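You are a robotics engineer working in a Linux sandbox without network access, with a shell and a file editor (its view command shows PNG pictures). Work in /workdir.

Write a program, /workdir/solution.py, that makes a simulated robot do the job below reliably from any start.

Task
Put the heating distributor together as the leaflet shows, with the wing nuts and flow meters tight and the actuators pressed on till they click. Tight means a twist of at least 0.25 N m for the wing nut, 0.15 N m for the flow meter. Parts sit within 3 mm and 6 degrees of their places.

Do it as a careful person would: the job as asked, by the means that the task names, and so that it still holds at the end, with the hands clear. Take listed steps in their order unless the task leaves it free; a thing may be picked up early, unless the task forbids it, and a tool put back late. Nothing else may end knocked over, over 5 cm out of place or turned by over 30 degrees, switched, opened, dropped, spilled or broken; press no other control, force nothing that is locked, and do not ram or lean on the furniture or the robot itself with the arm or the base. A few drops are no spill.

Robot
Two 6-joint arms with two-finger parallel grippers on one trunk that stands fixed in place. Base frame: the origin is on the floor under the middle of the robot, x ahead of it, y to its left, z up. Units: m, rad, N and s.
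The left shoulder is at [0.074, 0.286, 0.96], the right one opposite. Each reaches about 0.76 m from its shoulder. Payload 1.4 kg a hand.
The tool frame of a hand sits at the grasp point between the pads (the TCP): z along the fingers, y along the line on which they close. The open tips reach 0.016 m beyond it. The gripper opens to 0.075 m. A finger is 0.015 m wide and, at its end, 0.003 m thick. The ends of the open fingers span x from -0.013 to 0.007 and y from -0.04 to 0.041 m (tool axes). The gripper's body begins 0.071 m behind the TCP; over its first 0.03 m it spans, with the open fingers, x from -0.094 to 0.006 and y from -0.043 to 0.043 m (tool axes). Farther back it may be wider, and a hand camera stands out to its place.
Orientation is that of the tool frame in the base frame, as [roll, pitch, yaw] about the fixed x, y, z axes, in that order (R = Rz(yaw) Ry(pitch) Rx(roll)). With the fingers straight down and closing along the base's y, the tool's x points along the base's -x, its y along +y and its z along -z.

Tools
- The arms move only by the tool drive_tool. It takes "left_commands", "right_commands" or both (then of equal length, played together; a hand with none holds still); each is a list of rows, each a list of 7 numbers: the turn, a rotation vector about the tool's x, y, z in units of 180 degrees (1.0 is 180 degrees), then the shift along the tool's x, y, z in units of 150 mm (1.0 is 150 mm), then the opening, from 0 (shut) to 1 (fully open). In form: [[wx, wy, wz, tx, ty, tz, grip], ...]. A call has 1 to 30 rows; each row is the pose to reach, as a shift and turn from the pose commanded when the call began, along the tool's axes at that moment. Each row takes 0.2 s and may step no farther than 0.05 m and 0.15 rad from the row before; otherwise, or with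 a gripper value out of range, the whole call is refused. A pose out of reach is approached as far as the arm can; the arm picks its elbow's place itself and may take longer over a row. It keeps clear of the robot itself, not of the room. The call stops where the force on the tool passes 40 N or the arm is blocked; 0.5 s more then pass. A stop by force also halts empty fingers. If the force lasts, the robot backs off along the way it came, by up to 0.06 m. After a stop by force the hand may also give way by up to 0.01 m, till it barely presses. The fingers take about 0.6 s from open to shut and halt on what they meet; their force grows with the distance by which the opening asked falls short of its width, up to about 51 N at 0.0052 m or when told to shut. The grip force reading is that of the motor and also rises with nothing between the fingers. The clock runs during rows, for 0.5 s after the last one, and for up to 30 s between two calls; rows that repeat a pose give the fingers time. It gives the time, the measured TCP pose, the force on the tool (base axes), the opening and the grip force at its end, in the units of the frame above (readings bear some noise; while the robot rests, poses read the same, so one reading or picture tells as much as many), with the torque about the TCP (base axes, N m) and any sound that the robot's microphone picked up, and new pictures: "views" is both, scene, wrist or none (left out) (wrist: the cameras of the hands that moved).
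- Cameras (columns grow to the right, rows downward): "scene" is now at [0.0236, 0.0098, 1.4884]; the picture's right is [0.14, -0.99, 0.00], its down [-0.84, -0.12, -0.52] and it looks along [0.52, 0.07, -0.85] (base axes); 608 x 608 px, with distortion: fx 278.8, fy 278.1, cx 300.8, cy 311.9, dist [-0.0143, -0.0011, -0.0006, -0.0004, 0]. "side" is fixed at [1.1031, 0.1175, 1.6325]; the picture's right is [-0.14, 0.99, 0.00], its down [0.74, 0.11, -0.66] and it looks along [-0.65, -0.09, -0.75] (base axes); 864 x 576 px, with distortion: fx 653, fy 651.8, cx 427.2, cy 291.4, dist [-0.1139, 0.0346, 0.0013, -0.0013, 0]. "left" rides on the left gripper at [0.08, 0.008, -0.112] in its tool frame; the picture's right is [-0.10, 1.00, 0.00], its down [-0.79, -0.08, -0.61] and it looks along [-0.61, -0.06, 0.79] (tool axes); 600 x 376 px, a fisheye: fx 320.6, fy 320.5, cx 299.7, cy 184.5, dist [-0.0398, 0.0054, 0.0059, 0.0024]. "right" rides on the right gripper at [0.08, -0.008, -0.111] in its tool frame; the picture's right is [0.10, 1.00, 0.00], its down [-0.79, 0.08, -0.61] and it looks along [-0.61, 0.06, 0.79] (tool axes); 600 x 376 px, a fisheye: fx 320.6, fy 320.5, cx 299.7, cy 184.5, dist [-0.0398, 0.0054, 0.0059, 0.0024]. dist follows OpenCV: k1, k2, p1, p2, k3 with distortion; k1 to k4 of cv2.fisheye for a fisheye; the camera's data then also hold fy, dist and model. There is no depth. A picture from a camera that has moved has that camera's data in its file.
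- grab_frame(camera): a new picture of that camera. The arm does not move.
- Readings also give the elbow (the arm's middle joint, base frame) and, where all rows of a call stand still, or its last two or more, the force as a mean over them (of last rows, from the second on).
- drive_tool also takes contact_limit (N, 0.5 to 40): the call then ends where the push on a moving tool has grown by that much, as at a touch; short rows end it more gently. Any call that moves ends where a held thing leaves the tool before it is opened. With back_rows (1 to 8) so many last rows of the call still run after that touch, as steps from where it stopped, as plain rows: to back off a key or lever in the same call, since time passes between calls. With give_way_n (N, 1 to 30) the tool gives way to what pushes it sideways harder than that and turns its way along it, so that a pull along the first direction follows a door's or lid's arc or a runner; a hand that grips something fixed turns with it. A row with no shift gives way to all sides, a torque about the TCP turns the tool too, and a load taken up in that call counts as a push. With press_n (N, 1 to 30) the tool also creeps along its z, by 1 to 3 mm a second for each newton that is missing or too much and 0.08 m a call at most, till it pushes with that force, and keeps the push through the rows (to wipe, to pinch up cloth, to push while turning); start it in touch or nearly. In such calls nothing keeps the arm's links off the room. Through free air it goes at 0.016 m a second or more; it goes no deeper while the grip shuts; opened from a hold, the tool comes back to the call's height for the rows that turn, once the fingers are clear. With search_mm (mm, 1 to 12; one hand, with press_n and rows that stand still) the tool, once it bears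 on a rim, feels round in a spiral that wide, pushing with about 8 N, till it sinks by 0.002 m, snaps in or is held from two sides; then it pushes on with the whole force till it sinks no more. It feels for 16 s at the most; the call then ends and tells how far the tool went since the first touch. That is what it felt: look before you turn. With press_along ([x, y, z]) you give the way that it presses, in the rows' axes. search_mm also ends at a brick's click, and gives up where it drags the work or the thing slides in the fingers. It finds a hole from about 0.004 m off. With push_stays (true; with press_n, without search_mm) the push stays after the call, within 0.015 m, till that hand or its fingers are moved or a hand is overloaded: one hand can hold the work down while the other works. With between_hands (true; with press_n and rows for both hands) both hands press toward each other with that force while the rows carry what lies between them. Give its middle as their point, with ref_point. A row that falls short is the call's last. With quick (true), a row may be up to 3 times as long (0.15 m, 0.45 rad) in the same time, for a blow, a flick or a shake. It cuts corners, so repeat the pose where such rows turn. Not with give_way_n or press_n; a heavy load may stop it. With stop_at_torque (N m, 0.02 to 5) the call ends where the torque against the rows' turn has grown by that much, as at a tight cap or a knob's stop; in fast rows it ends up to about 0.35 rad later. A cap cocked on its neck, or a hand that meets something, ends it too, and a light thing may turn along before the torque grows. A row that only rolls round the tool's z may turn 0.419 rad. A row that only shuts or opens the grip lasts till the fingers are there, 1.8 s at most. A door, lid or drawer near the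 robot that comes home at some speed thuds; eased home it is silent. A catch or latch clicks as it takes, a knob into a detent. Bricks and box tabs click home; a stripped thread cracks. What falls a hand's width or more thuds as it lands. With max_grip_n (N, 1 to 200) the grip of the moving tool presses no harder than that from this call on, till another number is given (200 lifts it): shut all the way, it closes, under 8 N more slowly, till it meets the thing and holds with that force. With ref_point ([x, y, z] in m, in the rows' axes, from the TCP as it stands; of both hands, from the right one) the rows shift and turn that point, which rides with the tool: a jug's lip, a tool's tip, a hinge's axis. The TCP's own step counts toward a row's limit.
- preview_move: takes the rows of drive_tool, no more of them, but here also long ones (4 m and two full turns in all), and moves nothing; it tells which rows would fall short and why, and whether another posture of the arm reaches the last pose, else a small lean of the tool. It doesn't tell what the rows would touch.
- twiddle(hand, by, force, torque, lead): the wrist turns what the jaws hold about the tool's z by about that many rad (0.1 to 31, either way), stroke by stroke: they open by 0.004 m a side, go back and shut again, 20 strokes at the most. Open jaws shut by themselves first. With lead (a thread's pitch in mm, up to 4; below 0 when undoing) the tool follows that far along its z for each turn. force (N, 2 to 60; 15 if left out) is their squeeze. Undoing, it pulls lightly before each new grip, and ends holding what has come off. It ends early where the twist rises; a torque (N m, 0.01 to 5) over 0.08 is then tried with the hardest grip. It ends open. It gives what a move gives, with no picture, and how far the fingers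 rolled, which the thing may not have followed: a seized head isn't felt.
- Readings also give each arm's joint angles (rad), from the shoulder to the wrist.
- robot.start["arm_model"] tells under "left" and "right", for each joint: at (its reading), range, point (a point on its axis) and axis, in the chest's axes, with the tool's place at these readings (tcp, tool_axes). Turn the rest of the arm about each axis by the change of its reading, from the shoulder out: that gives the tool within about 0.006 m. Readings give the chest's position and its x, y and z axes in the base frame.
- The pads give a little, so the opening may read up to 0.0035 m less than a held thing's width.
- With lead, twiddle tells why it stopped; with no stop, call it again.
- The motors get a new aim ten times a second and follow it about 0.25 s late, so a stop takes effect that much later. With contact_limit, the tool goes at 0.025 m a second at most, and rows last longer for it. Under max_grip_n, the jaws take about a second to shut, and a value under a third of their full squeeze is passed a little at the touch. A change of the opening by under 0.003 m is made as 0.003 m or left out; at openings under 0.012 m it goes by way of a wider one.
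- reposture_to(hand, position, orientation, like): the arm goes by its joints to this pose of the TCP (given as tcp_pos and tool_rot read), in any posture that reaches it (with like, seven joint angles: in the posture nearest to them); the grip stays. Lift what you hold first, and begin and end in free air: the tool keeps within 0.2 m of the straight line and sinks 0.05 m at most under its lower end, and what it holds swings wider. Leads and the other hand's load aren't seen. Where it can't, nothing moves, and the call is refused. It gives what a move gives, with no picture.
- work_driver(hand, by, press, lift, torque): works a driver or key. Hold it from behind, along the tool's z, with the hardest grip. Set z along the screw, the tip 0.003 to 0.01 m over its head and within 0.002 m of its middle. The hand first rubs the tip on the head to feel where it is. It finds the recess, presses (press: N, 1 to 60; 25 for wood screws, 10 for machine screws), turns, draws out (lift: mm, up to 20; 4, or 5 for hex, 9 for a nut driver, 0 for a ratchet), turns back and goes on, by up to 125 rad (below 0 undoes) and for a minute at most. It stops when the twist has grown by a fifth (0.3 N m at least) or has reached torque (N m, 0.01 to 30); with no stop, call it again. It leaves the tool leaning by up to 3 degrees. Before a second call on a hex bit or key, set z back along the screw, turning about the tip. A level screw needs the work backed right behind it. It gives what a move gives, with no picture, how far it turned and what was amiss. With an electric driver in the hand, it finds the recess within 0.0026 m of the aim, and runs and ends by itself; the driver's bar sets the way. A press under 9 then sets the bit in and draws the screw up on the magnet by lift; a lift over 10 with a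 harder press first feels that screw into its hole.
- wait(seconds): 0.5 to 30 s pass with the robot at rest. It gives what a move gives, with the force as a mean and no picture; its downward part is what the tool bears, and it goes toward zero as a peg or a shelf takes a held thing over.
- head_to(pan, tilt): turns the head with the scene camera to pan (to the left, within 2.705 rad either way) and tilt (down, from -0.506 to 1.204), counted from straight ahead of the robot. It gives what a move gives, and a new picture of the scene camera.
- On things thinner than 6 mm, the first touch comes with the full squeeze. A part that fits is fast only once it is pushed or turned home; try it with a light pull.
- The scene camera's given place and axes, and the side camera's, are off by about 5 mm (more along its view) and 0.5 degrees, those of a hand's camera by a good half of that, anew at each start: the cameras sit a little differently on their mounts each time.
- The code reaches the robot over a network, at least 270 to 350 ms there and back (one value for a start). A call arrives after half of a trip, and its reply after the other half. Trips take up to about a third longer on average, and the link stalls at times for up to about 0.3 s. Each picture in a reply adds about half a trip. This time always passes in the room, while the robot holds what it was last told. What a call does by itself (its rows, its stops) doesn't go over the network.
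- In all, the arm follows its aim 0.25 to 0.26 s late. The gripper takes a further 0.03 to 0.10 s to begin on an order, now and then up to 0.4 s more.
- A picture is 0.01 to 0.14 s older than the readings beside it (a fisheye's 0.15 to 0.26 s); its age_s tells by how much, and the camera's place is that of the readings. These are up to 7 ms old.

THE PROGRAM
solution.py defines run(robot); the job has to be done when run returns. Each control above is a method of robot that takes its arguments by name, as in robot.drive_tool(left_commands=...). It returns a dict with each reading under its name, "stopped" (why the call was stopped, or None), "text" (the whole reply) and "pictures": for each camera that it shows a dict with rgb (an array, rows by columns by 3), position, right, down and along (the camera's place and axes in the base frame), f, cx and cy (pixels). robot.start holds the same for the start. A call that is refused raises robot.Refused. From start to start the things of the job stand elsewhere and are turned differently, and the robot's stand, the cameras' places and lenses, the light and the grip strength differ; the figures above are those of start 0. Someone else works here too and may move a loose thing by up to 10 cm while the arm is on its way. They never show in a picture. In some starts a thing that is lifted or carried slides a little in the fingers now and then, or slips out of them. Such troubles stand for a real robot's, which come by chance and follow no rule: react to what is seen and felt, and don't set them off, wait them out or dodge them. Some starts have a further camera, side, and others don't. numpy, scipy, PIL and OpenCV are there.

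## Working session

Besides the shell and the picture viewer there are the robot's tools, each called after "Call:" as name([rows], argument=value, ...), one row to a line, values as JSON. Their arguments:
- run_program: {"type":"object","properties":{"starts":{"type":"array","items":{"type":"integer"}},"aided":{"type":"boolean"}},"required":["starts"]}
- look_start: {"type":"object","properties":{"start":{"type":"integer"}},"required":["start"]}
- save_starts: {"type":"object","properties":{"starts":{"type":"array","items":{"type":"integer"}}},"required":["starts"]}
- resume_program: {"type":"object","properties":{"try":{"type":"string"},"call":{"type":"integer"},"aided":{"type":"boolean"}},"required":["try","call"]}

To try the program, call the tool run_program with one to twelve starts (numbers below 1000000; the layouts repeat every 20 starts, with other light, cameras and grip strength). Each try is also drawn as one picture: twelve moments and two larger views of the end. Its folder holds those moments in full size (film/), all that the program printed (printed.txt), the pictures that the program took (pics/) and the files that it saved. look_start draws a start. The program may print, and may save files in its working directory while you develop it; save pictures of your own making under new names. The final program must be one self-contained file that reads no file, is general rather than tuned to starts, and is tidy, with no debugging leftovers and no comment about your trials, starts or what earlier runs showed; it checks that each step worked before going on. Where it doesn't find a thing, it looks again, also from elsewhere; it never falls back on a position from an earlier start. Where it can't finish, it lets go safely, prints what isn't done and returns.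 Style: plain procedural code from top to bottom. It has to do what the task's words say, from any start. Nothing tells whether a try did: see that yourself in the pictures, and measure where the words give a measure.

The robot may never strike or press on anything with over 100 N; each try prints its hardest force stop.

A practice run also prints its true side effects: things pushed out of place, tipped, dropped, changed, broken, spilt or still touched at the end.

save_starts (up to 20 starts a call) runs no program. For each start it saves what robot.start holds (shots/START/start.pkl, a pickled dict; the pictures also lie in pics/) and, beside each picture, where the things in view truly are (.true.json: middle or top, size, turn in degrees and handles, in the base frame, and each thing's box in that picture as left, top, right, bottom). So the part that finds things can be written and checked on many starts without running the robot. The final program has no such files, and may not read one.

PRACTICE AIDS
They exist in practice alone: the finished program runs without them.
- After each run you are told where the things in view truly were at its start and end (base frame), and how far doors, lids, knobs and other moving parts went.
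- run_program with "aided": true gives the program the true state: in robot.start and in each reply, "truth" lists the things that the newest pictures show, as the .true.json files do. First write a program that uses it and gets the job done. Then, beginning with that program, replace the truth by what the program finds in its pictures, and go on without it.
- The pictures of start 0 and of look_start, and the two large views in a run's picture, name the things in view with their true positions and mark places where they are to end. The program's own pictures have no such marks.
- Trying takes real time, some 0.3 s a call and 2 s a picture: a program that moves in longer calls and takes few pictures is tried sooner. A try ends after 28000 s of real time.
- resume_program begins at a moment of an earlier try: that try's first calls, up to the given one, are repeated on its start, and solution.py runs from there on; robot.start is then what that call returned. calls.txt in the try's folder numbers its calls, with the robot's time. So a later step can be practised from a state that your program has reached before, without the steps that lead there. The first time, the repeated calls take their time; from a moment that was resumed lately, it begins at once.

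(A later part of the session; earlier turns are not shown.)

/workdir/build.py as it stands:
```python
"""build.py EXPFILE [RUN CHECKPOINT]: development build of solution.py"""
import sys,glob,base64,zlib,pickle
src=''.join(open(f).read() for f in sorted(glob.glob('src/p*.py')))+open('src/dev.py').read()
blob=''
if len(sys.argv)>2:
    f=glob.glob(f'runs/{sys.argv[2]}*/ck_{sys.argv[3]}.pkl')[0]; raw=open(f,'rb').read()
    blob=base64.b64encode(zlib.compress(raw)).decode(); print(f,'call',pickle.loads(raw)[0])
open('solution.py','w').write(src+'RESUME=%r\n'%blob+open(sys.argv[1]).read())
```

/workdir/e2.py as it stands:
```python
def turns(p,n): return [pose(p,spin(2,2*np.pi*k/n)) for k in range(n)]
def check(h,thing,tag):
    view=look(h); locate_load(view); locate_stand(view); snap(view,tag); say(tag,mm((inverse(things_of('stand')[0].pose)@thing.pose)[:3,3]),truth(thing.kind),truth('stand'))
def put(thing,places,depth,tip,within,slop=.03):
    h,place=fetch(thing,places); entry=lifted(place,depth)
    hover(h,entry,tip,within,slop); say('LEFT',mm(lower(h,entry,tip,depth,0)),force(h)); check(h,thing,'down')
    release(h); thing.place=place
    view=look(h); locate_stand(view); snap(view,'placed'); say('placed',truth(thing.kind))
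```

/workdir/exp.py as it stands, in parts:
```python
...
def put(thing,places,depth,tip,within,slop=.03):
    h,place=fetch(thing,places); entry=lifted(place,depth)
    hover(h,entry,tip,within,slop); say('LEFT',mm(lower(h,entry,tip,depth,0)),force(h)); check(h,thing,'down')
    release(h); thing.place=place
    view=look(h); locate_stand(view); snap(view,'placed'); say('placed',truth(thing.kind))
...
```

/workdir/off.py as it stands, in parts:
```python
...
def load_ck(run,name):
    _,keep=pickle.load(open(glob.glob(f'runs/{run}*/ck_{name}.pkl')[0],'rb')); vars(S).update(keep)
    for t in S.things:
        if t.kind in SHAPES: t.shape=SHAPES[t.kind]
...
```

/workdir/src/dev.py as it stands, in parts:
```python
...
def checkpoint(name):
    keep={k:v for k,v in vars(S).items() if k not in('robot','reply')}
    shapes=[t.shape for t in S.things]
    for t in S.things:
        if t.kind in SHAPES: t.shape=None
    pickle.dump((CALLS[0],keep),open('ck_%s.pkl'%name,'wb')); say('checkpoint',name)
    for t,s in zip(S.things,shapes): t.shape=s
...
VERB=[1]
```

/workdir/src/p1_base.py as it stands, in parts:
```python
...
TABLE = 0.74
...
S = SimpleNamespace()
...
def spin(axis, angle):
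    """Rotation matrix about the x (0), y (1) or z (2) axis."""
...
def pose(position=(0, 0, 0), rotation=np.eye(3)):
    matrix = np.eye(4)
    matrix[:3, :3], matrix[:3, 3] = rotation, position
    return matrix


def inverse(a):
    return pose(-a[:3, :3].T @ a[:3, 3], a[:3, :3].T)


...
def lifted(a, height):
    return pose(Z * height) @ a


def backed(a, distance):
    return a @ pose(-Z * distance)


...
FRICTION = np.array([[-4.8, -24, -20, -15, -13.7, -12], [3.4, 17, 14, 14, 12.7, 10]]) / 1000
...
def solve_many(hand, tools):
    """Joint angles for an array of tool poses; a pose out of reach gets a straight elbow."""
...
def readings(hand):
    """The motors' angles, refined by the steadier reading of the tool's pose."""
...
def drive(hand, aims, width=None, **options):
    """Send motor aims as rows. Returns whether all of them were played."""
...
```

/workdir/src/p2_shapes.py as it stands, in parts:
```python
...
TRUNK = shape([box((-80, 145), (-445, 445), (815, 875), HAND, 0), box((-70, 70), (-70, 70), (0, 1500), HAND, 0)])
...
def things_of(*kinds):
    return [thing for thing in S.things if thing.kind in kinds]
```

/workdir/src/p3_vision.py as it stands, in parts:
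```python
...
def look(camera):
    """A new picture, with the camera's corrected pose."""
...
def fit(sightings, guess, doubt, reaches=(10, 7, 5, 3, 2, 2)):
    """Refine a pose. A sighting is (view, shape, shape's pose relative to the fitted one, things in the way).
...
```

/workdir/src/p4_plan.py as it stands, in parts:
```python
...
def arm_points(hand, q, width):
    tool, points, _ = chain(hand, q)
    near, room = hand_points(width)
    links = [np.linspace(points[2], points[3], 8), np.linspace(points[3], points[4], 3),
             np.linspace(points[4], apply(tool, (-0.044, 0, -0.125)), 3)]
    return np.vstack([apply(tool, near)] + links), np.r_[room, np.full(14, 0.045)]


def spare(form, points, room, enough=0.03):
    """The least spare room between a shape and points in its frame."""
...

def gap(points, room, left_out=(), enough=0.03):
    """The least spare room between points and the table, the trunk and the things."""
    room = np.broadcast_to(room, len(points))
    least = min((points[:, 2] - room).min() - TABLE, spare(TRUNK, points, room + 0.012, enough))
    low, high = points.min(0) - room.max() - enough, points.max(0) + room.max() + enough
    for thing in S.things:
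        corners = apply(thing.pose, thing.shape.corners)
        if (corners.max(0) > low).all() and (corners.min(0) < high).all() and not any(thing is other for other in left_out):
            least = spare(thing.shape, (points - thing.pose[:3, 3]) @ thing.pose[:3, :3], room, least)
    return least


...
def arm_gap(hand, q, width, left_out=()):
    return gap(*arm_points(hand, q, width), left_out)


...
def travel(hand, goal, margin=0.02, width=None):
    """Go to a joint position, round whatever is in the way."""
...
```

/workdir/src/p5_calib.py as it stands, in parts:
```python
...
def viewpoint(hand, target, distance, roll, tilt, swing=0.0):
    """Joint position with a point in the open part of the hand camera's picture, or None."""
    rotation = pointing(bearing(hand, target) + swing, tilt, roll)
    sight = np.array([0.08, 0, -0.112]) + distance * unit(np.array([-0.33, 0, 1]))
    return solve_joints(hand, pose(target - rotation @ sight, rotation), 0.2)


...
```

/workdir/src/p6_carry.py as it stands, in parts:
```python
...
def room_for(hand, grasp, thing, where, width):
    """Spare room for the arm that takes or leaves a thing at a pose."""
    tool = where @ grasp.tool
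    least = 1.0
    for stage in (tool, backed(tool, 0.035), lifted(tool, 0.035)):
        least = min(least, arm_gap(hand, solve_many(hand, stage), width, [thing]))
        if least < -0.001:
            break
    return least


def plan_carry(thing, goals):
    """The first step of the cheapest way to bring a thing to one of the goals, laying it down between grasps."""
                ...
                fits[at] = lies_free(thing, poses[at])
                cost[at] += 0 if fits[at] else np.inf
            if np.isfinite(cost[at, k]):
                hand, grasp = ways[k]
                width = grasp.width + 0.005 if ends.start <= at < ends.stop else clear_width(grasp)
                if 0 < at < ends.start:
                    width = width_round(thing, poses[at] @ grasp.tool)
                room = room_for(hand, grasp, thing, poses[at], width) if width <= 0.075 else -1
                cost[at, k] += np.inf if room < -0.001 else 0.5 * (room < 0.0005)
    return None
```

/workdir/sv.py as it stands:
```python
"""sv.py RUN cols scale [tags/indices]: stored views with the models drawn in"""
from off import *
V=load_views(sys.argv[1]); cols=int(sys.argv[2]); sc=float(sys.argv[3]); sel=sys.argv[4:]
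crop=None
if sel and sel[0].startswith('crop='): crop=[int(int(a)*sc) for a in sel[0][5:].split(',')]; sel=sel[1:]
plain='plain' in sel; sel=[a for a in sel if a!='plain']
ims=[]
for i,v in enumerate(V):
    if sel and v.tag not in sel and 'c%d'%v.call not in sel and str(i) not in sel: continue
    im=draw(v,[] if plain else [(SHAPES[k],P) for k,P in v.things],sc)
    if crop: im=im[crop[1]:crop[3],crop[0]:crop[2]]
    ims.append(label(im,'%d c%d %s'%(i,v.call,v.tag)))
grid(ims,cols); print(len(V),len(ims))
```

```bash
cd /workdir; cat off.py pl.py; python3 sv.py 015 2 1.3 c104 c106; tail -22 runs/015_start5/calls.txt | cut -c1-150; ls runs/015_start5/film
```

```text
"""offline helpers: import * gives the program's namespace plus stored views"""
import glob,pickle
exec(''.join(open(f).read() for f in sorted(glob.glob('src/p*.py')))+open('src/dev.py').read())
def load_ck(run,name):
    _,keep=pickle.load(open(glob.glob(f'runs/{run}*/ck_{name}.pkl')[0],'rb')); vars(S).update(keep)
    for t in S.things:
        if t.kind in SHAPES: t.shape=SHAPES[t.kind]
def load_views(run):
    out=[]
    for e in pickle.load(open(glob.glob(f'runs/{run}*/views.pkl')[0],'rb')):
        v=SimpleNamespace(**e['view']); v.linear=cv2.GaussianBlur((v.rgb.astype(np.float32)/255)**2.2,(0,0),0.6); w=round(1000*e['width'])
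        v.screens=[(finger_shape(w),v.tool),(palm_shape(w),v.tool)] if v.camera in HANDS else []
        v.call,v.tag,v.things,v.truth,v.width=e['call'],e['tag'],e['things'],e['truth'],e['width']; out.append(v)
    return out
def grid(ims,cols,f='v/a.png'):
    H=max(i.shape[0] for i in ims); W=max(i.shape[1] for i in ims)
    ims=[cv2.copyMakeBorder(i,0,H-i.shape[0],0,W-i.shape[1],0) for i in ims]
    while len(ims)%cols: ims.append(ims[0]*0)
    cv2.imwrite(f,np.vstack([np.hstack(ims[i:i+cols]) for i in range(0,len(ims),cols)]))
def label(im,t): return cv2.putText(np.ascontiguousarray(im),str(t),(3,14),0,.5,(0,255,255))
from off import *
import json
exec(open('e1.py').read())
def tr(s):
    th={}
    for f in sorted(glob.glob(f'shots/{s}/pics/*.true.json')):
        for t in json.load(open(f))['things']: th[(t['name'],tuple(t['centre']))]=t
    return list(th.values())
def world(s):
    S.things=[]; S.arm={h:SimpleNamespace(offset=np.zeros(6),load=None,width=.075) for h in HANDS}; S.random=np.random.default_rng(0); world_from(tr(s))
def turns(p,n): return [pose(p,spin(2,2*np.pi*k/n)) for k in range(n)]
def jobs():
    yield 'red bar',[turns((0,.055,.0615),1)]
    yield 'blue bar',[turns((0,-.055,.0615),1)]
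    yield 'strap',[turns((x,0,.068),2) for x in(-.1055,.1055)]
    yield 'nut',[turns((x,0,.103),24) for x in(-.1055,.1055)]
    yield 'meter',[turns((x,.055,.084),24) for x in(-.05,0,.05)]
    yield 'actuator',[turns((x,-.055,.08),24) for x in(-.05,0,.05)]
def why(s,th,goals):
    def cnt(P,w):
        ik=ok=0; best=-1
        for h in HANDS:
            for g in grasps(th.kind):
                for Q in P:
                    T=Q@g.tool
                    if min(slack(h,solve_many(h,T)),slack(h,solve_many(h,lifted(T,.035))))>.08:
                        ik+=1; r=room_for(h,g,th,Q,g.width+w); ok+=r>-.001; best=max(best,r)
        return ik,int(ok),round(best*1000,1)
    c=middle(th); h=min(HANDS,key=lambda h:radius(h,c)); ax=th.pose[:3,2 if th.kind in SMALL else 1 if th.kind=='strap' else 0]
    print('   why',s,th.kind,c[:2],h,'r%.2f'%radius(h,c),'rel %.0f'%(((deg(heading(ax)-bearing(h,c)))+180)%360-180),'start',cnt([th.pose],.018),'goal',cnt(goals,.005),'r%.2f'%min(radius(h,goals[0][:3,3]) for h in HANDS),len(free_spots(th)))
if __name__=='__main__':
  for s in map(int,sys.argv[1:]):
    world(s); st=things_of('stand')[0]; row=[]; t0=time.time()
    for kind,places in jobs():
        places.sort(key=lambda p:-min(radius(h,(st.pose@p[0])[:3,3]) for h in HANDS))
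        for th,pl in zip(things_of(kind),places):
            goals=[st.pose@p for p in pl]; txt=''
            for i in range(4):
                p=plan_carry(th,goals)
                if p is None: txt+='X'; why(s,th,goals); th.pose=goals[0]; break
                tl=(p.goal@p.grasp.tool)[2,2]
                txt+=p.hand[0]+('~' if p.skew else '')+('E' if p.grasp.cost==1.5 else '')+('B' if p.grasp.width==.027 else ''); th.pose=p.goal
                if p.steps==1: txt+='%.0f'%np.degrees(np.arccos(-tl)); break
            row.append(kind[0]+':'+txt)
    print(s,' '.join(row),'%.0fs'%(time.time()-t0),flush=True)
19 2
97 234.7 s drive_tool
98 235.0 s grab_frame
99 236.8 s drive_tool
100 238.0 s drive_tool
101 240.3 s drive_tool
102 240.6 s grab_frame
103 245.3 s drive_tool
104 245.6 s grab_frame
105 247.9 s drive_tool
106 248.2 s grab_frame
107 250.6 s drive_tool
108 252.4 s drive_tool
109 254.2 s drive_tool
110 256.1 s drive_tool
111 257.9 s drive_tool
112 259.3 s drive_tool
113 260.7 s drive_tool
114 262.2 s drive_tool
115 263.7 s drive_tool
116 265.1 s drive_tool
117 266.6 s drive_tool
118 267.9 s drive_tool
00_135s.png
01_144s.png
02_152s.png
03_163s.png
04_173s.png
05_184s.png
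06_208s.png
07_219s.png
08_235s.png
09_248s.png
10_262s.png
11_268s.png
```

View /workdir/v/a.png

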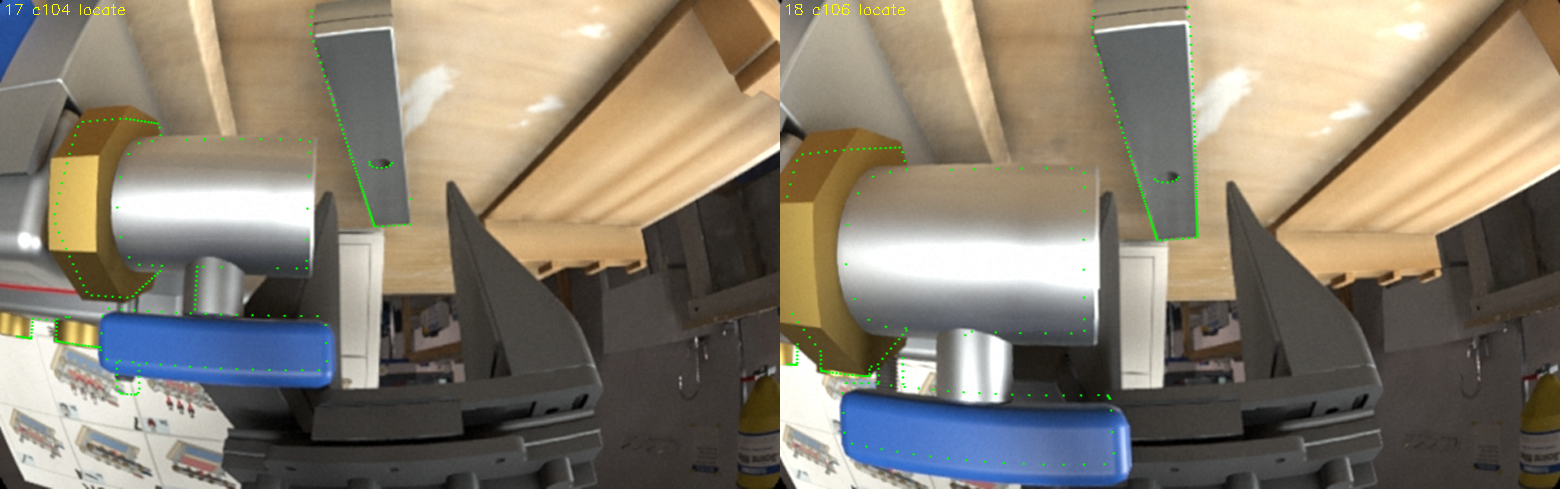

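View /workdir/runs/015_start5/film.png

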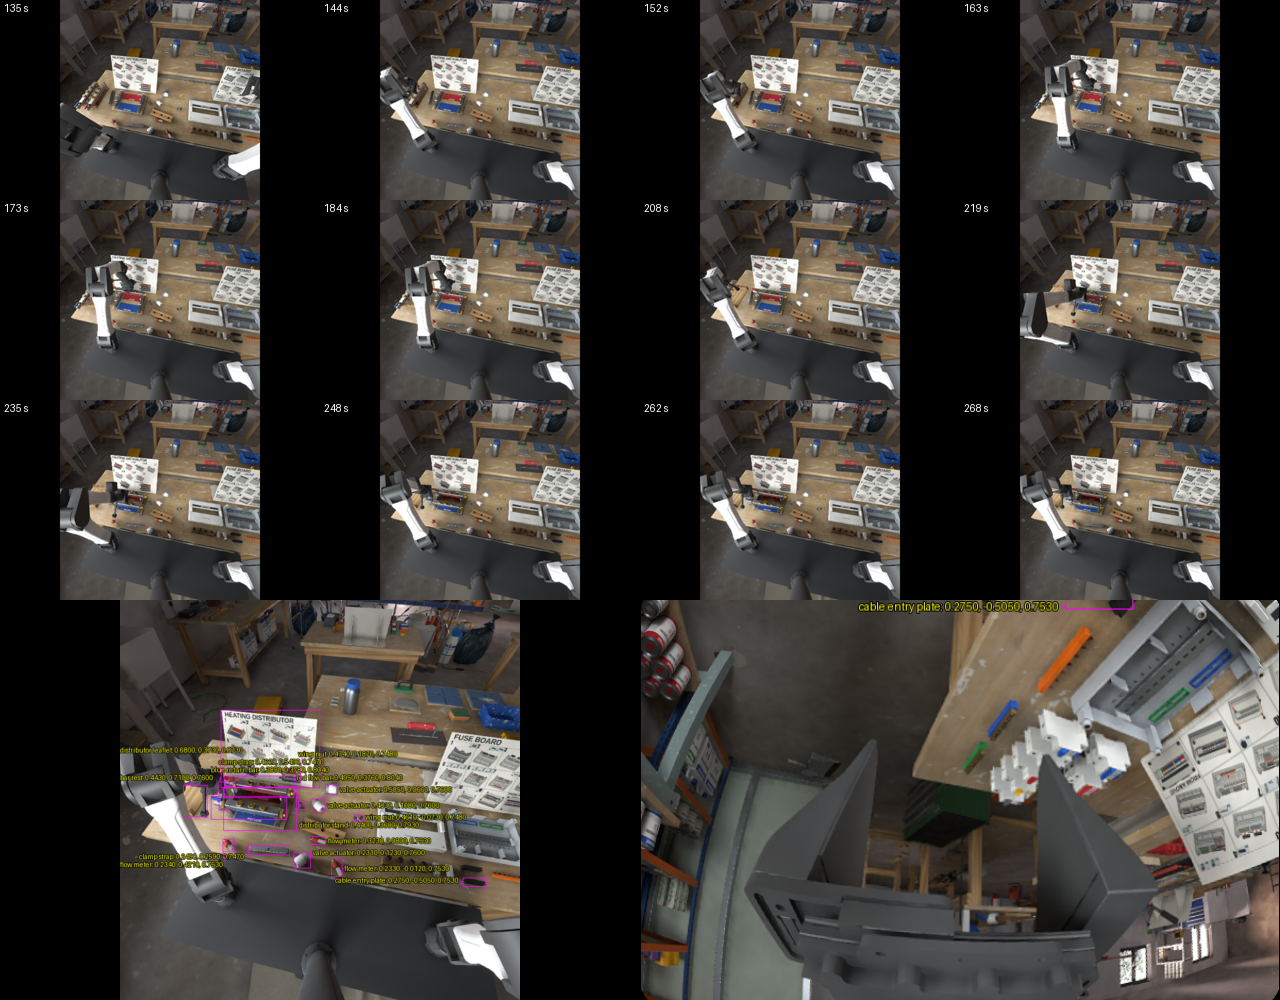

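```bash
cd /workdir; python3 - <<'E'
import re
p=open('src/p4_plan.py').read()
p=p.replace('''def gap(points, room, left_out=(), enough=0.03):
    """The least spare room between points and the table, the trunk and the things."""
    room = np.broadcast_to(room, len(points))
    least = min((points[:, 2] - room).min() - TABLE, spare(TRUNK, points, room + 0.012, enough))''','''def gap(points, room, left_out=(), enough=0.03, floor=TABLE):
    """The least spare room between points and the table, the trunk and the things."""
    room = np.broadcast_to(room, len(points))
    least = min((points[:, 2] - room).min() - floor, spare(TRUNK, points, room + 0.012, enough))''')
open('src/p4_plan.py','w').write(p)
p=open('src/p6_carry.py').read()
p=p.replace('''    least = 1.0
    for stage in (tool, backed(tool, 0.035), lifted(tool, 0.035)):
        least = min(least, arm_gap(hand, solve_many(hand, stage), width, [thing]))
        if least < -0.001:
            break
    return least''','''    least = 1.0
    for stage in (tool, backed(tool, 0.018), backed(tool, 0.035), lifted(tool, 0.018), lifted(tool, 0.035)):
        points, room = arm_points(hand, solve_many(hand, stage), width)
        if (points[:, 2] - room).min() < TABLE - 0.001:
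            return -1.0
        least = min(least, gap(points, room, [thing], 0.008, 0))
        if least < 0:
            break
    return least''')
p=p.replace("cost[at, k] += np.inf if room < -0.001 else 0.5 * (room < 0.0005)","cost[at, k] += np.inf if room < 0 else 6 * (1 - room / 0.008) ** 2")
open('src/p6_carry.py','w').write(p)
E
cat > e3.py <<'E'
def main():
    VERB[0]=0
    st=things_of('stand')[0]; st.pose=pose([.44,.36,TABLE],spin(2,-np.pi/2))
    for t in S.things:
        if t.place is not None: t.pose=st.pose@t.place
    for th,x in zip(things_of('strap'),(-.1055,.1055)):
        put(th,turns((x,0,.068),2),.027,np.array([0,0,.011]),.0005)
    checkpoint('straps')
E
cat > t.py <<'E'
from off import *
load_ck('015','bars')
for t in S.things: print(t.kind,t.pose[:3,3])
st=things_of('stand')[0]
def turns(p,n): return [pose(p,spin(2,2*np.pi*k/n)) for k in range(n)]
for th,x in zip(things_of('strap'),(-.1055,.1055)):
    t0=time.time(); p=plan_carry(th,[st.pose@g for g in turns((x,0,.068),2)]); print(p and (p.hand,p.steps,p.skew,p.grasp.tool[:3,3],p.grasp.tool[:3,2],room_for(p.hand,p.grasp,th,th.pose,.04)),time.time()-t0)
E
python3 t.py
```

```text
stand [0.4441 0.3536 0.7409]
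red bar [0.4995 0.353  0.8021]
blue bar [0.3895 0.3545 0.8028]
strap [0.46  0.556 0.74 ]
strap [0.249 0.259 0.74 ]
nut [0.4672 0.1957 0.748 ]
nut [ 0.4505 -0.0764  0.748 ]
meter [0.2611 0.404  0.7531]
actuator [0.4617 0.1235 0.7601]
meter [0.3202 0.0481 0.7531]
actuator [0.2496 0.1416 0.7601]
meter [ 0.2514 -0.0382  0.7531]
actuator [0.5587 0.0646 0.7601]
holder [0.368 0.066 0.74 ]
other [ 0.3   -0.195  0.74 ]
other [ 0.3   -0.237  0.74 ]
other [ 0.275 -0.505  0.74 ]
other [ 0.325 -0.505  0.74 ]
other [ 0.32  -0.645  0.74 ]
rest [0.443 0.71  0.74 ]
None 1.738436222076416
('left', 1, np.float64(0.0), array([-0.    , -0.0059,  0.02  ]), array([ 0.,  0., -1.]), 0.008) 0.3366396427154541
```

```bash
cd /workdir; cat > e3.py <<'E'
def main():
    VERB[0]=0
    put(things_of('strap')[1],turns((.1055,0,.068),2),.027,np.array([0,0,.011]),.0005)
    checkpoint('strap')
E
cat e1.py e2.py e3.py > exp.py; python3 build.py exp.py 015 bars
```

```text
runs/015_start5/ck_bars.pkl call 102
```

Call:
resume_program(try="015_start5", call=102, aided=true)

```text
start 5: the program ran to its end; ended at 396 s after 67 calls; force stops 0; side effects: none; picture: runs/016_start5/film.png
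truly, at the start (base frame, m): distributor stand middle [0.44, 0.36, 0.793], turned -90.0 degrees; red flow bar middle [0.427, 0.666, 0.788], turned 1.0 degrees; blue return bar middle [0.425, 0.754, 0.788], turned 1.0 degrees; clamp strap middle [0.46, 0.556, 0.747], turned 105.0 degrees; clamp strap middle [0.249, 0.259, 0.747], turned 7.0 degrees; wing nut middle [0.474, 0.187, 0.748], turned 38.0 degrees; wing nut middle [0.461, -0.073, 0.748], turned 108.0 degrees; flow meter middle [0.234, 0.421, 0.753], turned -122.0 degrees; valve actuator middle [0.483, 0.108, 0.76], turned 54.0 degrees; flow meter middle [0.323, 0.08, 0.753], turned 175.0 degrees; valve actuator middle [0.231, 0.123, 0.76], turned -45.0 degrees; flow meter middle [0.233, -0.012, 0.753], turned -145.0 degrees; valve actuator middle [0.585, 0.066, 0.76], turned 93.0 degrees; meter holder middle [0.368, 0.066, 0.751], turned -102.0 degrees; thumb screw middle [0.3, -0.195, 0.762], turned -90.0 degrees; thumb screw middle [0.3, -0.237, 0.762], turned -90.0 degrees
truly, at the end (base frame, m): distributor stand middle [0.44, 0.359, 0.793], turned -90.0 degrees; red flow bar middle [0.447, 0.574, 0.78], turned -42.0 degrees; blue return bar middle [0.425, 0.754, 0.788], turned 1.0 degrees; clamp strap middle [0.465, 0.536, 0.747], turned 114.0 degrees; clamp strap middle [0.438, 0.254, 0.829], turned 90.0 degrees; wing nut middle [0.474, 0.187, 0.748], turned 38.0 degrees; wing nut middle [0.461, -0.073, 0.748], turned 108.0 degrees; flow meter middle [0.234, 0.421, 0.753], turned -122.0 degrees; valve actuator middle [0.483, 0.108, 0.76], turned 54.0 degrees; flow meter middle [0.323, 0.08, 0.753], turned 175.0 degrees; valve actuator middle [0.231, 0.123, 0.76], turned -45.0 degrees; flow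 meter middle [0.233, -0.012, 0.753], turned -145.0 degrees; valve actuator middle [0.585, 0.066, 0.76], turned 93.0 degrees; meter holder middle [0.368, 0.066, 0.751], turned -102.0 degrees; distributor leaflet middle [0.68, 0.373, 0.873], turned -88.0 degrees; cable entry plate middle [0.275, -0.505, 0.753], turned -90.0 degrees
```

```bash
cd /workdir; cat runs/016_start5/log.txt | cut -c1-250; head -60 runs/016_start5/calls.txt | tr '\n' ';' | cut -c1-1800; echo; head -60 runs/015_start5/calls.txt | tr '\n' ';' | cut -c1-1800
```

```text
[102 t239] plan strap left 1 0.0 0.022 0.4 [0.4431 0.2483 0.8091]
[105 t249] locate strap 0.47 17 [ 3.9 -0.3 -0.3] mm [0.  0.  0.7] deg
[116 t303]    >> drive_tool {} None | left hand out of reach, approached as far as the arm can: row 14 (row 14: joint 4 at its end (1 is at the shoulder); short by 0.017 m and 0.07 rad) / left joints allow a turn about the tool's z of: [2.094, -2.094
[122 t314] locate strap 0.0 0 [0.  0.  0.3] mm [-0. -0.  0.] deg
[129 t334] at grasp [-0.2 -0.8  2.6] mm [-0.5 -0.6 -0.7] deg
[130 t335] closed 0.0218 4.0 ([2.7, -0.7, -1.0], [-0.06, 0.0, 0.0])
[132 t338] load 0.77 48 [-0.1 -0.4  2.8] mm [ 0.  -3.   0.2] deg [ 3.   0.2  1.4  9.9 30.8  4.6]
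[134 t345] load 0.65 43 [0.1 0.8 0.8] mm [-0.2  1.   0.2] deg [ 2.9  0.2  1.3  9.8 33.4  5.2]
[134 t345] stand 0.2 136 [-0.3 -0.3 -1.9] mm [-0.4 -0.2 -0.5] deg [1.  0.4 1.2 9.9 8.5 2.9]
[134 t345] hover [ -0.8  -4.3 -16.5] mm [-0.7 -0.9 -0.3] deg [('clamp strap', [0.465, 0.536, 0.747], 114.0, 0), ('clamp strap', [0.444, 0.258, 0.871], 90.0, 3)]
[144 t360] load 0.55 36 [ 0.  -0.1 -1. ] mm [0.  0.  0.1] deg [ 3.   0.2  1.4  9.8 33.9  5.3]
[144 t360] stand 0.24 149 [ 0.5 -2.  -0.1] mm [ 1.  -0.1  0.1] deg [0.8 0.3 0.9 6.3 5.1 2.3]
[144 t360] hover [ 0.  -3.6 -0.8] mm [0.8 0.1 0.2] deg [('clamp strap', [0.465, 0.536, 0.747], 114.0, 0), ('clamp strap', [0.444, 0.254, 0.854], 89.0, 2)]
[152 t371] load 0.58 36 [-0.9  0.  -0.7] mm [-0.  -0.5  0.1] deg [ 1.9  0.2  1.4  9.8 33.   5.3]
[152 t371] stand 0.25 149 [0.  1.8 0.8] mm [-0.3  0.   0.1] deg [ 0.3  0.3  0.9 10.5  8.   2.8]
[152 t371] hover [-1.4  2.3 -0.5] mm [-1.5  1.   0.6] deg [('clamp strap', [0.465, 0.536, 0.747], 114.0, 0), ('clamp strap', [0.444, 0.249, 0.853], 89.0, 2)]
[158 t379] load 0.58 36 [-0.1 -0.1  0.6] mm [ 0.  -0.  -0.1] deg [ 3.   0.2  1.4  9.9 34.4  5.3]
[158 t379] stand 0.26 164 [ 0.2 -2.1 -0.5] mm [ 0.4 -0.2  0.5] deg [0.3 0.2 0.5 5.7 4.9 2.2]
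[158 t379] hover [ 1.1 -2.3 -0.8] mm [ 1.2 -0.3  1. ] deg [('clamp strap', [0.465, 0.536, 0.747], 114.0, 0), ('clamp strap', [0.445, 0.253, 0.853], 89.0, 2)]
[162 t384] load 0.63 39 [-0.2 -0.2 -0.1] mm [ 0.  -2.1  0.3] deg [ 1.7  0.2  1.4  9.8 30.4  4.2]
[162 t384] stand 0.24 151 [ 0.1  1.8 -1.3] mm [ 0.  -0.4 -0.4] deg [0.3 0.3 0.7 9.9 7.  2.6]
[162 t384] hover [-2.1  2.1 -1.5] mm [-0.2  1.6  0.4] deg [('clamp strap', [0.465, 0.536, 0.747], 114.0, 0), ('clamp strap', [0.444, 0.249, 0.853], 90.0, 2)]
[164 t390] LEFT 25.2 ([6.2, -0.5, 15.5], [0.02, 0.06, 0.05])
[165 t390] load 0.5 36 [-0.3 -0.3 -1.4] mm [ 0.1  1.6 -0.3] deg [ 1.4  0.3  1.6  9.8 37.9  6.8]
[165 t390] stand 0.24 153 [-0.  -0.4  0.2] mm [-0.5  0.7 -0.1] deg [0.4 0.3 0.9 8.2 7.8 2.8]
[165 t390] down [106.4   0.2  93.5] [('clamp strap', [0.465, 0.536, 0.747], 114.0, 0), ('clamp strap', [0.439, 0.251, 0.845], 90.0, 14)] [('distributor stand', [0.44, 0.359, 0.793], -90.0, 0)]
[169 t396] stand 0.2 152 [-0.7 -0.5  1. ] mm [-0.2  0.3 -0.1] deg [0.4 0.3 0.9 9.3 7.9 2.8]
[169 t396] placed [('clamp strap', [0.465, 0.536, 0.747], 114.0, 0), ('clamp strap', [0.438, 0.254, 0.829], 90.0, 13)]
[169 t396] checkpoint strap
1 0.9 s reposture_to;2 2.0 s reposture_to;3 6.2 s drive_tool;4 13.1 s drive_tool;5 14.5 s drive_tool;6 16.4 s head_to;7 18.8 s head_to;8 20.7 s head_to;9 25.9 s drive_tool;10 26.2 s grab_frame;11 31.1 s drive_tool;12 31.5 s grab_frame;13 35.8 s drive_tool;14 36.1 s grab_frame;15 40.9 s drive_tool;16 41.2 s grab_frame;17 45.1 s drive_tool;18 45.5 s grab_frame;19 51.5 s drive_tool;20 51.8 s grab_frame;21 56.4 s drive_tool;22 56.7 s grab_frame;23 61.5 s drive_tool;24 61.8 s grab_frame;25 67.5 s drive_tool;26 74.4 s drive_tool;27 77.6 s drive_tool;28 77.9 s grab_frame;29 83.2 s drive_tool;30 83.5 s grab_frame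;31 88.6 s drive_tool;32 88.9 s grab_frame;33 95.2 s drive_tool;34 95.6 s grab_frame;35 101.6 s drive_tool;36 101.9 s grab_frame;37 106.6 s drive_tool;38 106.9 s grab_frame;39 114.5 s drive_tool;40 119.8 s drive_tool;41 120.1 s grab_frame;42 127.1 s drive_tool;43 127.4 s grab_frame;44 135.0 s drive_tool;45 139.0 s drive_tool;46 144.1 s drive_tool;47 144.5 s grab_frame;48 146.9 s drive_tool;49 147.2 s grab_frame;50 149.5 s drive_tool;51 150.9 s drive_tool;52 152.4 s drive_tool;53 154.3 s drive_tool;54 156.9 s drive_tool;55 157.3 s grab_frame;56 161.3 s drive_tool;57 161.7 s grab_frame;58 164.0 s drive_tool;59 165.6 s drive_tool;60 165.9 s grab_frame;

1 0.9 s reposture_to;2 2.0 s reposture_to;3 6.2 s drive_tool;4 13.1 s drive_tool;5 14.5 s drive_tool;6 16.4 s head_to;7 18.8 s head_to;8 20.7 s head_to;9 25.9 s drive_tool;10 26.2 s grab_frame;11 31.1 s drive_tool;12 31.5 s grab_frame;13 35.8 s drive_tool;14 36.1 s grab_frame;15 40.9 s drive_tool;16 41.2 s grab_frame;17 45.1 s drive_tool;18 45.5 s grab_frame;19 51.5 s drive_tool;20 51.8 s grab_frame;21 56.4 s drive_tool;22 56.7 s grab_frame;23 61.5 s drive_tool;24 61.8 s grab_frame;25 67.5 s drive_tool;26 74.4 s drive_tool;27 77.6 s drive_tool;28 77.9 s grab_frame;29 83.2 s drive_tool;30 83.5 s grab_frame;31 88.6 s drive_tool;32 88.9 s grab_frame;33 95.2 s drive_tool;34 95.6 s grab_frame;35 101.6 s drive_tool;36 101.9 s grab_frame;37 106.6 s drive_tool;38 106.9 s grab_frame;39 114.5 s drive_tool;40 119.8 s drive_tool;41 120.1 s grab_frame;42 127.1 s drive_tool;43 127.4 s grab_frame;44 135.0 s drive_tool;45 139.0 s drive_tool;46 144.1 s drive_tool;47 144.5 s grab_frame;48 146.9 s drive_tool;49 147.2 s grab_frame;50 149.5 s drive_tool;51 150.9 s drive_tool;52 152.4 s drive_tool;53 154.3 s drive_tool;54 156.9 s drive_tool;55 157.3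 s grab_frame;56 163.4 s drive_tool;57 163.9 s grab_frame;58 166.2 s drive_tool;59 167.8 s drive_tool;60 168.1 s grab_frame;
```

View /workdir/runs/016_start5/film.png

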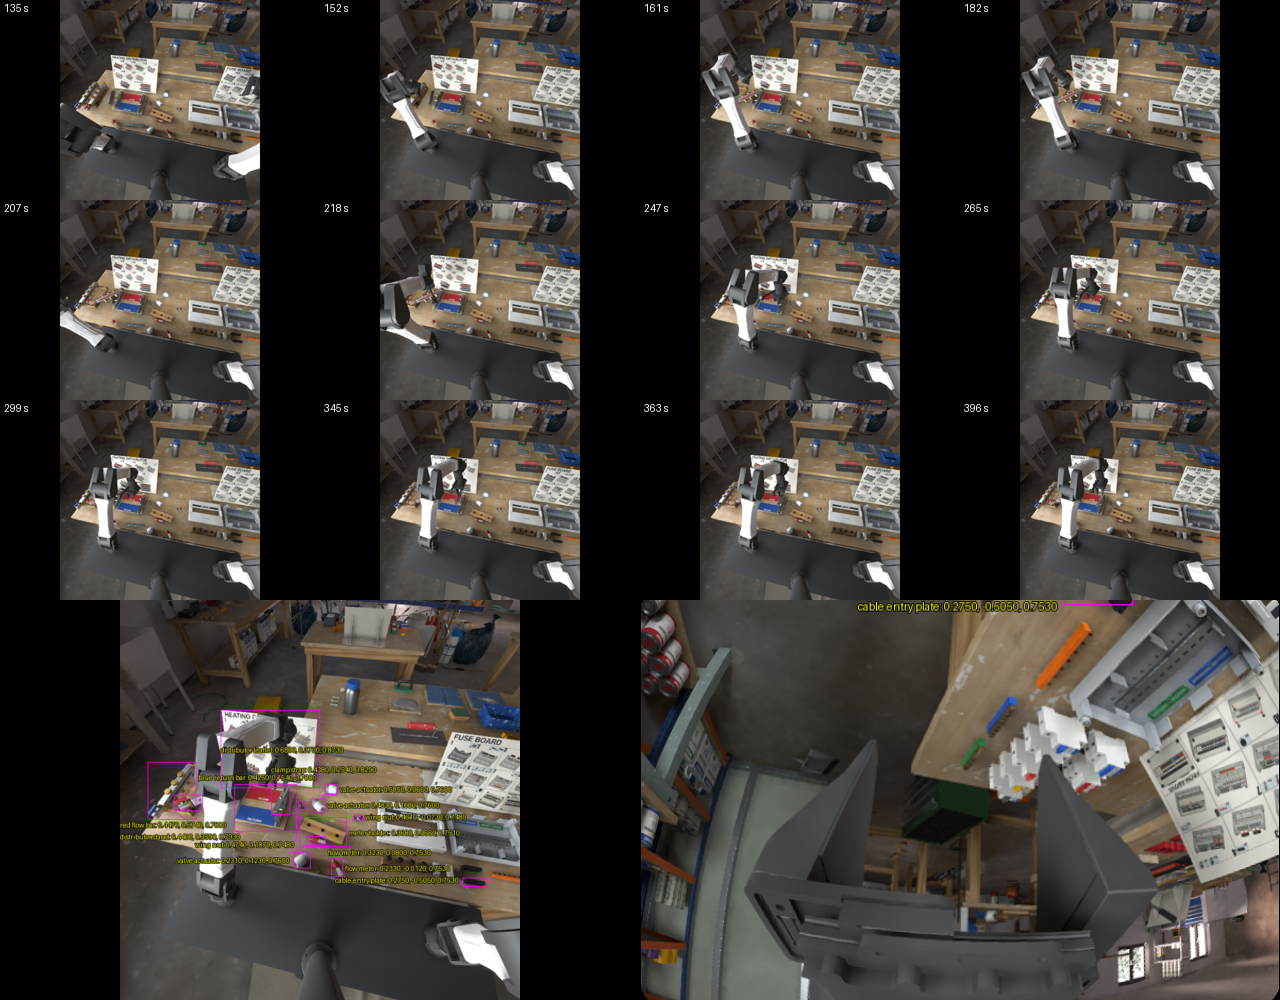

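```bash
cd /workdir; ls runs/016_start5/pics | head -40 | tr '\n' ' '; echo; ls runs/015_start5/pics | head -40| tr '\n' ' '; cat runs/016_start5/printed.txt; head -22 runs/015_start5/log.txt | cut -c1-200; python3 sv.py 016 3 0.85 0 1 2 3 6 8
```

```text
133_left.json 133_left.png 137_left.json 137_left.png 157_left.json 157_left.png 168_left.json 168_left.png 171_left.json 171_left.png 181_left.json 181_left.png 190_left.json 190_left.png 196_left.json 196_left.png 201_left.json 201_left.png 204_left.json 204_left.png 208_left.json 208_left.png 
069_left.json 069_left.png 071_left.json 071_left.png 078_left.json 078_left.png 081_left.json 081_left.png 084_left.json 084_left.png 087_left.json 087_left.png 090_left.json 090_left.png 093_left.json 093_left.png 098_left.json 098_left.png 102_left.json 102_left.png 105_left.json 105_left.png 111_left.json 111_left.png 114_left.json 114_left.png 120_left.json 120_left.png 125_left.json 125_left.png 128_left.json 128_left.png 132_left.json 132_left.png 134_left.json 134_left.png 137_left.json 137_left.png [45 t139] plan red bar left 1 0 0.034 20.0 [0.4982 0.3539 0.8015]
[47 t144] locate red bar 0.59 173 [ 2.3 -3.6 -2.8] mm [ 1.5  0.2 -0.3] deg
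[49 t147] locate red bar 0.6 158 [ 0.7 -0.2 -0.3] mm [-0.3 -0.1 -0.4] deg
[52 t152] at grasp [-1.  -0.6  2.2] mm [-0.   0.5  0.2] deg
[53 t154] closed 0.0338 56.4 ([0.8, 1.1, 0.6], [-0.06, 0.08, 0.04])
[55 t157] load 0.46 93 [-0.1 -0.1 -0.4] mm [-0.1 -0.1  0.2] deg [0.3 0.1 0.4 7.8 5.6 3.3]
[57 t163] load 0.63 125 [-1.7  0.5  1.4] mm [-0.1 -0.2  0. ] deg [0.3 0.1 0.3 7.8 3.8 3. ]
[57 t163] stand 0.83 141 [-0.5  1.6  1.6] mm [0.1 0.2 0.6] deg [0.9 0.4 0.7 4.9 7.4 5.2]
[57 t163] hover [ -1.2   7.  -13.3] mm [0.3 0.9 0.9] deg [('red flow bar', [0.499, 0.372, 0.845], -91.0, 0)]
[60 t168] load 0.59 117 [ 0.3 -0.4 -0.4] mm [-0.1 -0.1  0.1] deg [0.3 0.1 0.4 8.2 4.4 3.1]
[60 t168] stand 0.96 182 [-0.2 -5.2 -0.1] mm [-0.1  0.1 -0.6] deg [0.3 0.1 0.2 3.3 1.9 1.8]
[60 t168] hover [-0.1 -5.9 -2.5] mm [-0.   0.3 -0.5] deg [('red flow bar', [0.497, 0.383, 0.834], -89.0, 1)]
[63 t172] load 0.61 121 [-0.  -0.2  0. ] mm [-0.2  0.1 -0. ] deg [0.3 0.1 0.4 8.1 4.3 3. ]
[63 t172] stand 0.98 173 [0.4 3.1 0. ] mm [ 0.3 -0.1 -0.4] deg [0.3 0.1 0.2 2.2 2.  1.9]
[63 t172] hover [ 0.6  1.5 -0.2] mm [ 0.3  0.3 -0.7] deg [('red flow bar', [0.496, 0.376, 0.831], -89.0, 1)]
[65 t174] load 0.58 114 [-0.2  0.1 -0.2] mm [-0.   0.1  0.1] deg [0.3 0.1 0.3 8.1 4.7 3.1]
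[65 t174] stand 0.97 174 [ 0.4 -1.8  0.3] mm [-0.3 -0.1  0.1] deg [0.3 0.1 0.2 2.4 1.8 1.8]
[65 t174] hover [-0.7 -1.4  0.3] mm [-0.5  0.6 -0.5] deg [('red flow bar', [0.498, 0.379, 0.831], -89.0, 1)]
[67 t179] LEFT 1.3 ([0.5, 0.4, -3.6], [0.03, 0.08, -0.05])
[68 t179] load 0.57 113 [0.1 0.1 0.2] mm [-0.   0.   0.1] deg [0.3 0.1 0.4 8.1 4.9 3.2]
[68 t179] stand 0.96 183 [-1.2  0.8 -0.2] mm [0.3 0.2 0.4] deg [0.2 0.1 0.2 2.6 1.7 1.7]
[68 t179] down [ 0.  55.6 62.9] [('red flow bar', [0.495, 0.377, 0.805], -90.0, 2)] [('distributor stand', [0.44, 0.36, 0.793], -90.0, 0)]
10 6
```

View /workdir/v/a.png

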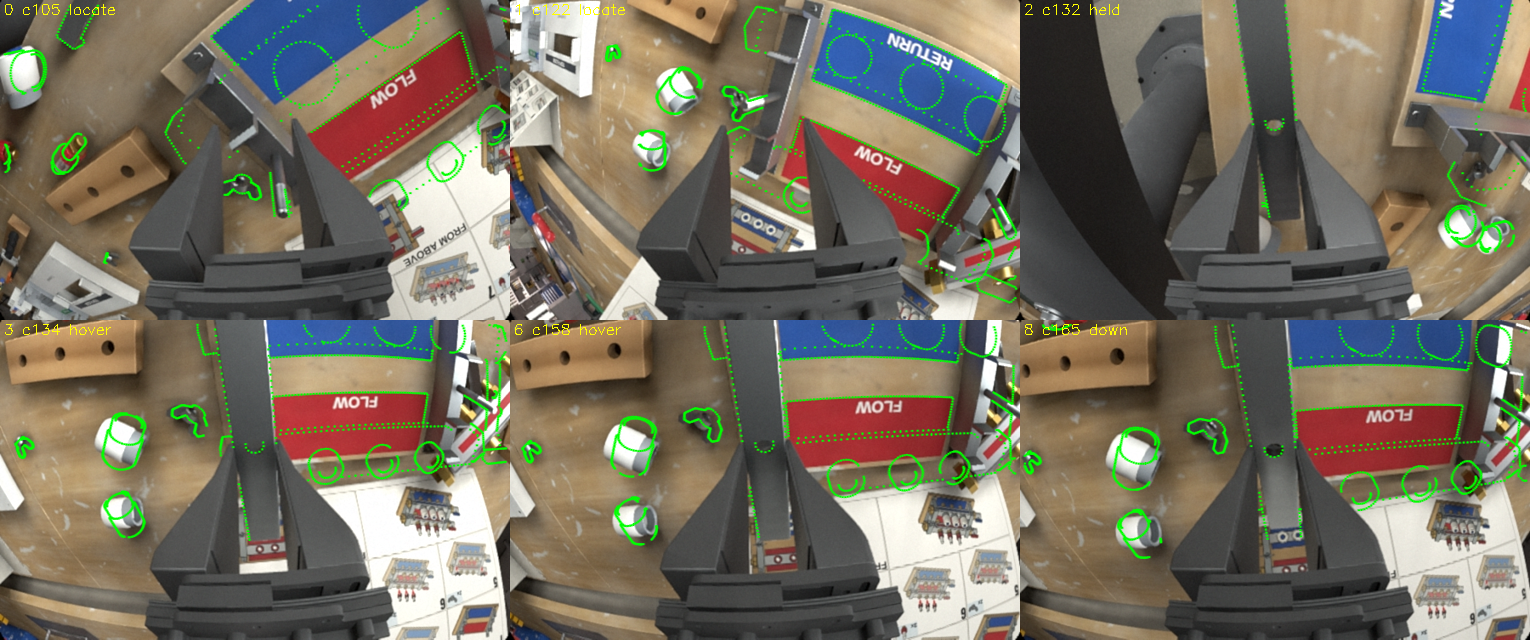

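```bash
cd /workdir; cat > id3.py <<'E'
def main():
    VERB[0]=0; h='left'; st=things_of('stand')[0]; D=[]
    for tilt,roll,dist in((0.0,0.0,.2),(0.9,0.9,.2)):
        q=viewpoint(h,st.pose[:3,3]+[-.01,0,0],dist+.03,roll,tilt); travel(h,q)
        arm=S.arm[h]
        for j in (4,3,0,5):
            base=arm.aim.copy(); a=np.abs(FRICTION[:,j]).mean()
            st_={0:.004,3:.008,4:.008,5:.012}[j]
            seq=[a+2*st_,-a+st_,-a,-a-st_,-a-2*st_,a-st_,a,a+st_,a+2*st_]
            for d in seq:
                aim=base.copy(); aim[j]+=d+FRICTION[:,j].mean()*0
                drive(h,[aim,aim]); view=look(h)
                f=fit([(view,st.shape,np.eye(4),view.screens)],st.pose,[.01]*3+[.03]*3,(10,7,5,3,2,2,2,2))
                D.append((tilt,j,d,readings(h),inverse(f.pose)@view.pose,f.share,view.mount,f.information))
    pickle.dump(D,open('id3.pkl','wb'))
E
python3 build.py id3.py 013 cal
```

```text
runs/013_start5/ck_cal.pkl call 45
```

Call:
resume_program(try="013_start5", call=45)

```text
start 5: the program ran to its end; ended at 208 s after 73 calls; force stops 0; side effects: none; picture: runs/017_start5/film.png
truly, at the start (base frame, m): distributor stand middle [0.44, 0.36, 0.793], turned -90.0 degrees; red flow bar middle [0.427, 0.666, 0.788], turned 1.0 degrees; blue return bar middle [0.425, 0.754, 0.788], turned 1.0 degrees; clamp strap middle [0.46, 0.556, 0.747], turned 105.0 degrees; clamp strap middle [0.249, 0.259, 0.747], turned 7.0 degrees; wing nut middle [0.474, 0.187, 0.748], turned 38.0 degrees; wing nut middle [0.461, -0.073, 0.748], turned 108.0 degrees; flow meter middle [0.234, 0.421, 0.753], turned -122.0 degrees; valve actuator middle [0.483, 0.108, 0.76], turned 54.0 degrees; flow meter middle [0.323, 0.08, 0.753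], turned 175.0 degrees; valve actuator middle [0.231, 0.123, 0.76], turned -45.0 degrees; flow meter middle [0.233, -0.012, 0.753], turned -145.0 degrees; valve actuator middle [0.585, 0.066, 0.76], turned 93.0 degrees; meter holder middle [0.368, 0.066, 0.751], turned -102.0 degrees; thumb screw middle [0.3, -0.195, 0.762], turned -90.0 degrees; thumb screw middle [0.3, -0.237, 0.762], turned -90.0 degrees
truly, at the end (base frame, m): distributor stand middle [0.44, 0.36, 0.793], turned -90.0 degrees; red flow bar middle [0.427, 0.666, 0.788], turned 1.0 degrees; blue return bar middle [0.425, 0.754, 0.788], turned 1.0 degrees; clamp strap middle [0.46, 0.556, 0.747], turned 105.0 degrees; clamp strap middle [0.249, 0.259, 0.747], turned 7.0 degrees; wing nut middle [0.474, 0.187, 0.748], turned 38.0 degrees; wing nut middle [0.461, -0.073, 0.748], turned 108.0 degrees; flow meter middle [0.234, 0.421, 0.753], turned -122.0 degrees; valve actuator middle [0.483, 0.108, 0.76], turned 54.0 degrees; flow meter middle [0.323, 0.08, 0.753], turned 175.0 degrees; valve actuator middle [0.231, 0.123, 0.76], turned -45.0 degrees; flow meter middle [0.233, -0.012, 0.753], turned -145.0 degrees; valve actuator middle [0.585, 0.066, 0.76], turned 93.0 degrees; distributor leaflet middle [0.68, 0.373, 0.873], turned -88.0 degrees; cable entry plate middle [0.275, -0.505, 0.753], turned -90.0 degrees; meter holder middle [0.368, 0.066, 0.751], turned -102.0 degrees
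                                                              ~~~~~~^^^^^
  File "solution.py", line 744, in travel
    corners = route(hand, goal, margin)
  File "solution.py", line 711, in route
    ends = [(forward(hand, q)[:3, 3], travel_gap(hand, q) - 0.002) for q in (start, goal)]
             ~~~~~~~^^^^^^^^^
  File "solution.py", line 108, in forward
    return chain(hand, q)[0]
           ~~~~~^^^^^^^^^
  File "solution.py", line 99, in chain
    for axis, angle, link in zip(AXES, q, LINKS):
                             ~~~^^^^^^^^^^^^^^^^
TypeError: 'NoneType' object is not iterable
```

```bash
cd /workdir; python3 - <<'E'
s=open('id3.py').read()
s=s.replace("((0.0,0.0,.2),(0.9,0.9,.2))","((0.0,0.0,.2),(0.8,0.9,.2))")
s=s.replace("q=viewpoint(h,st.pose[:3,3]+[-.01,0,0],dist+.03,roll,tilt); travel(h,q)","q=next(q for q in (viewpoint(h,st.pose[:3,3]+[dx,0,0],dist+.03,roll,tilt) for dx in (-.01,.03,.06,.1,.14)) if q is not None and arm_gap(h,q,.075)>.015); travel(h,q)")
s=s.replace("    pickle.dump","        pickle.dump")
open('id3.py','w').write(s)
E
cat > t.py <<'E'
from off import *
load_ck('013','cal'); st=things_of('stand')[0]
for dx in (-.01,.03,.06,.1,.14):
    q=viewpoint('left',st.pose[:3,3]+[dx,0,0],.23,.9,.8); print(q, q is not None and arm_gap('left',q,.075))
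E
python3 t.py; python3 build.py id3.py 013 cal
```

```text
runs/013_start5/ck_cal.pkl call 45Traceback (most recent call last):
  File "/workdir/t.py", line 4, in <module>
    q=viewpoint('left',st.pose[:3,3]+[dx,0,0],.23,.9,.8); print(q, q is not None and arm_gap('left',q,.075))
                                                                                     ~~~~~~~^^^^^^^^^^^^^^^
  File "<string>", line 689, in arm_gap
  File "<string>", line 664, in gap
AttributeError: 'types.SimpleNamespace' object has no attribute 'corners'
```

```bash
cd /workdir; sed -i 's/        if t.kind in SHAPES: t.shape=SHAPES\[t.kind\]$/&\n        else: t.shape.corners=np.array(list(itertools.product(*zip(t.shape.low,t.shape.high))))/' off.py; python3 t.py
```

```text
[ 0.3421  0.0362  2.8232 -0.508   0.1407 -0.762 ] 0.027692094244527975
[ 0.2968  0.1636  2.6709 -0.486   0.1184 -0.7842] 0.027649686056938357
[ 0.2703  0.2492  2.5515 -0.4536  0.1058 -0.7967] 0.027649686056938134
[ 0.2417  0.3572  2.3851 -0.3965  0.0925 -0.8097] 0.014317641186549636
[ 0.2187  0.4629  2.2091 -0.3271  0.0822 -0.8199] 0.006929552966198688
```

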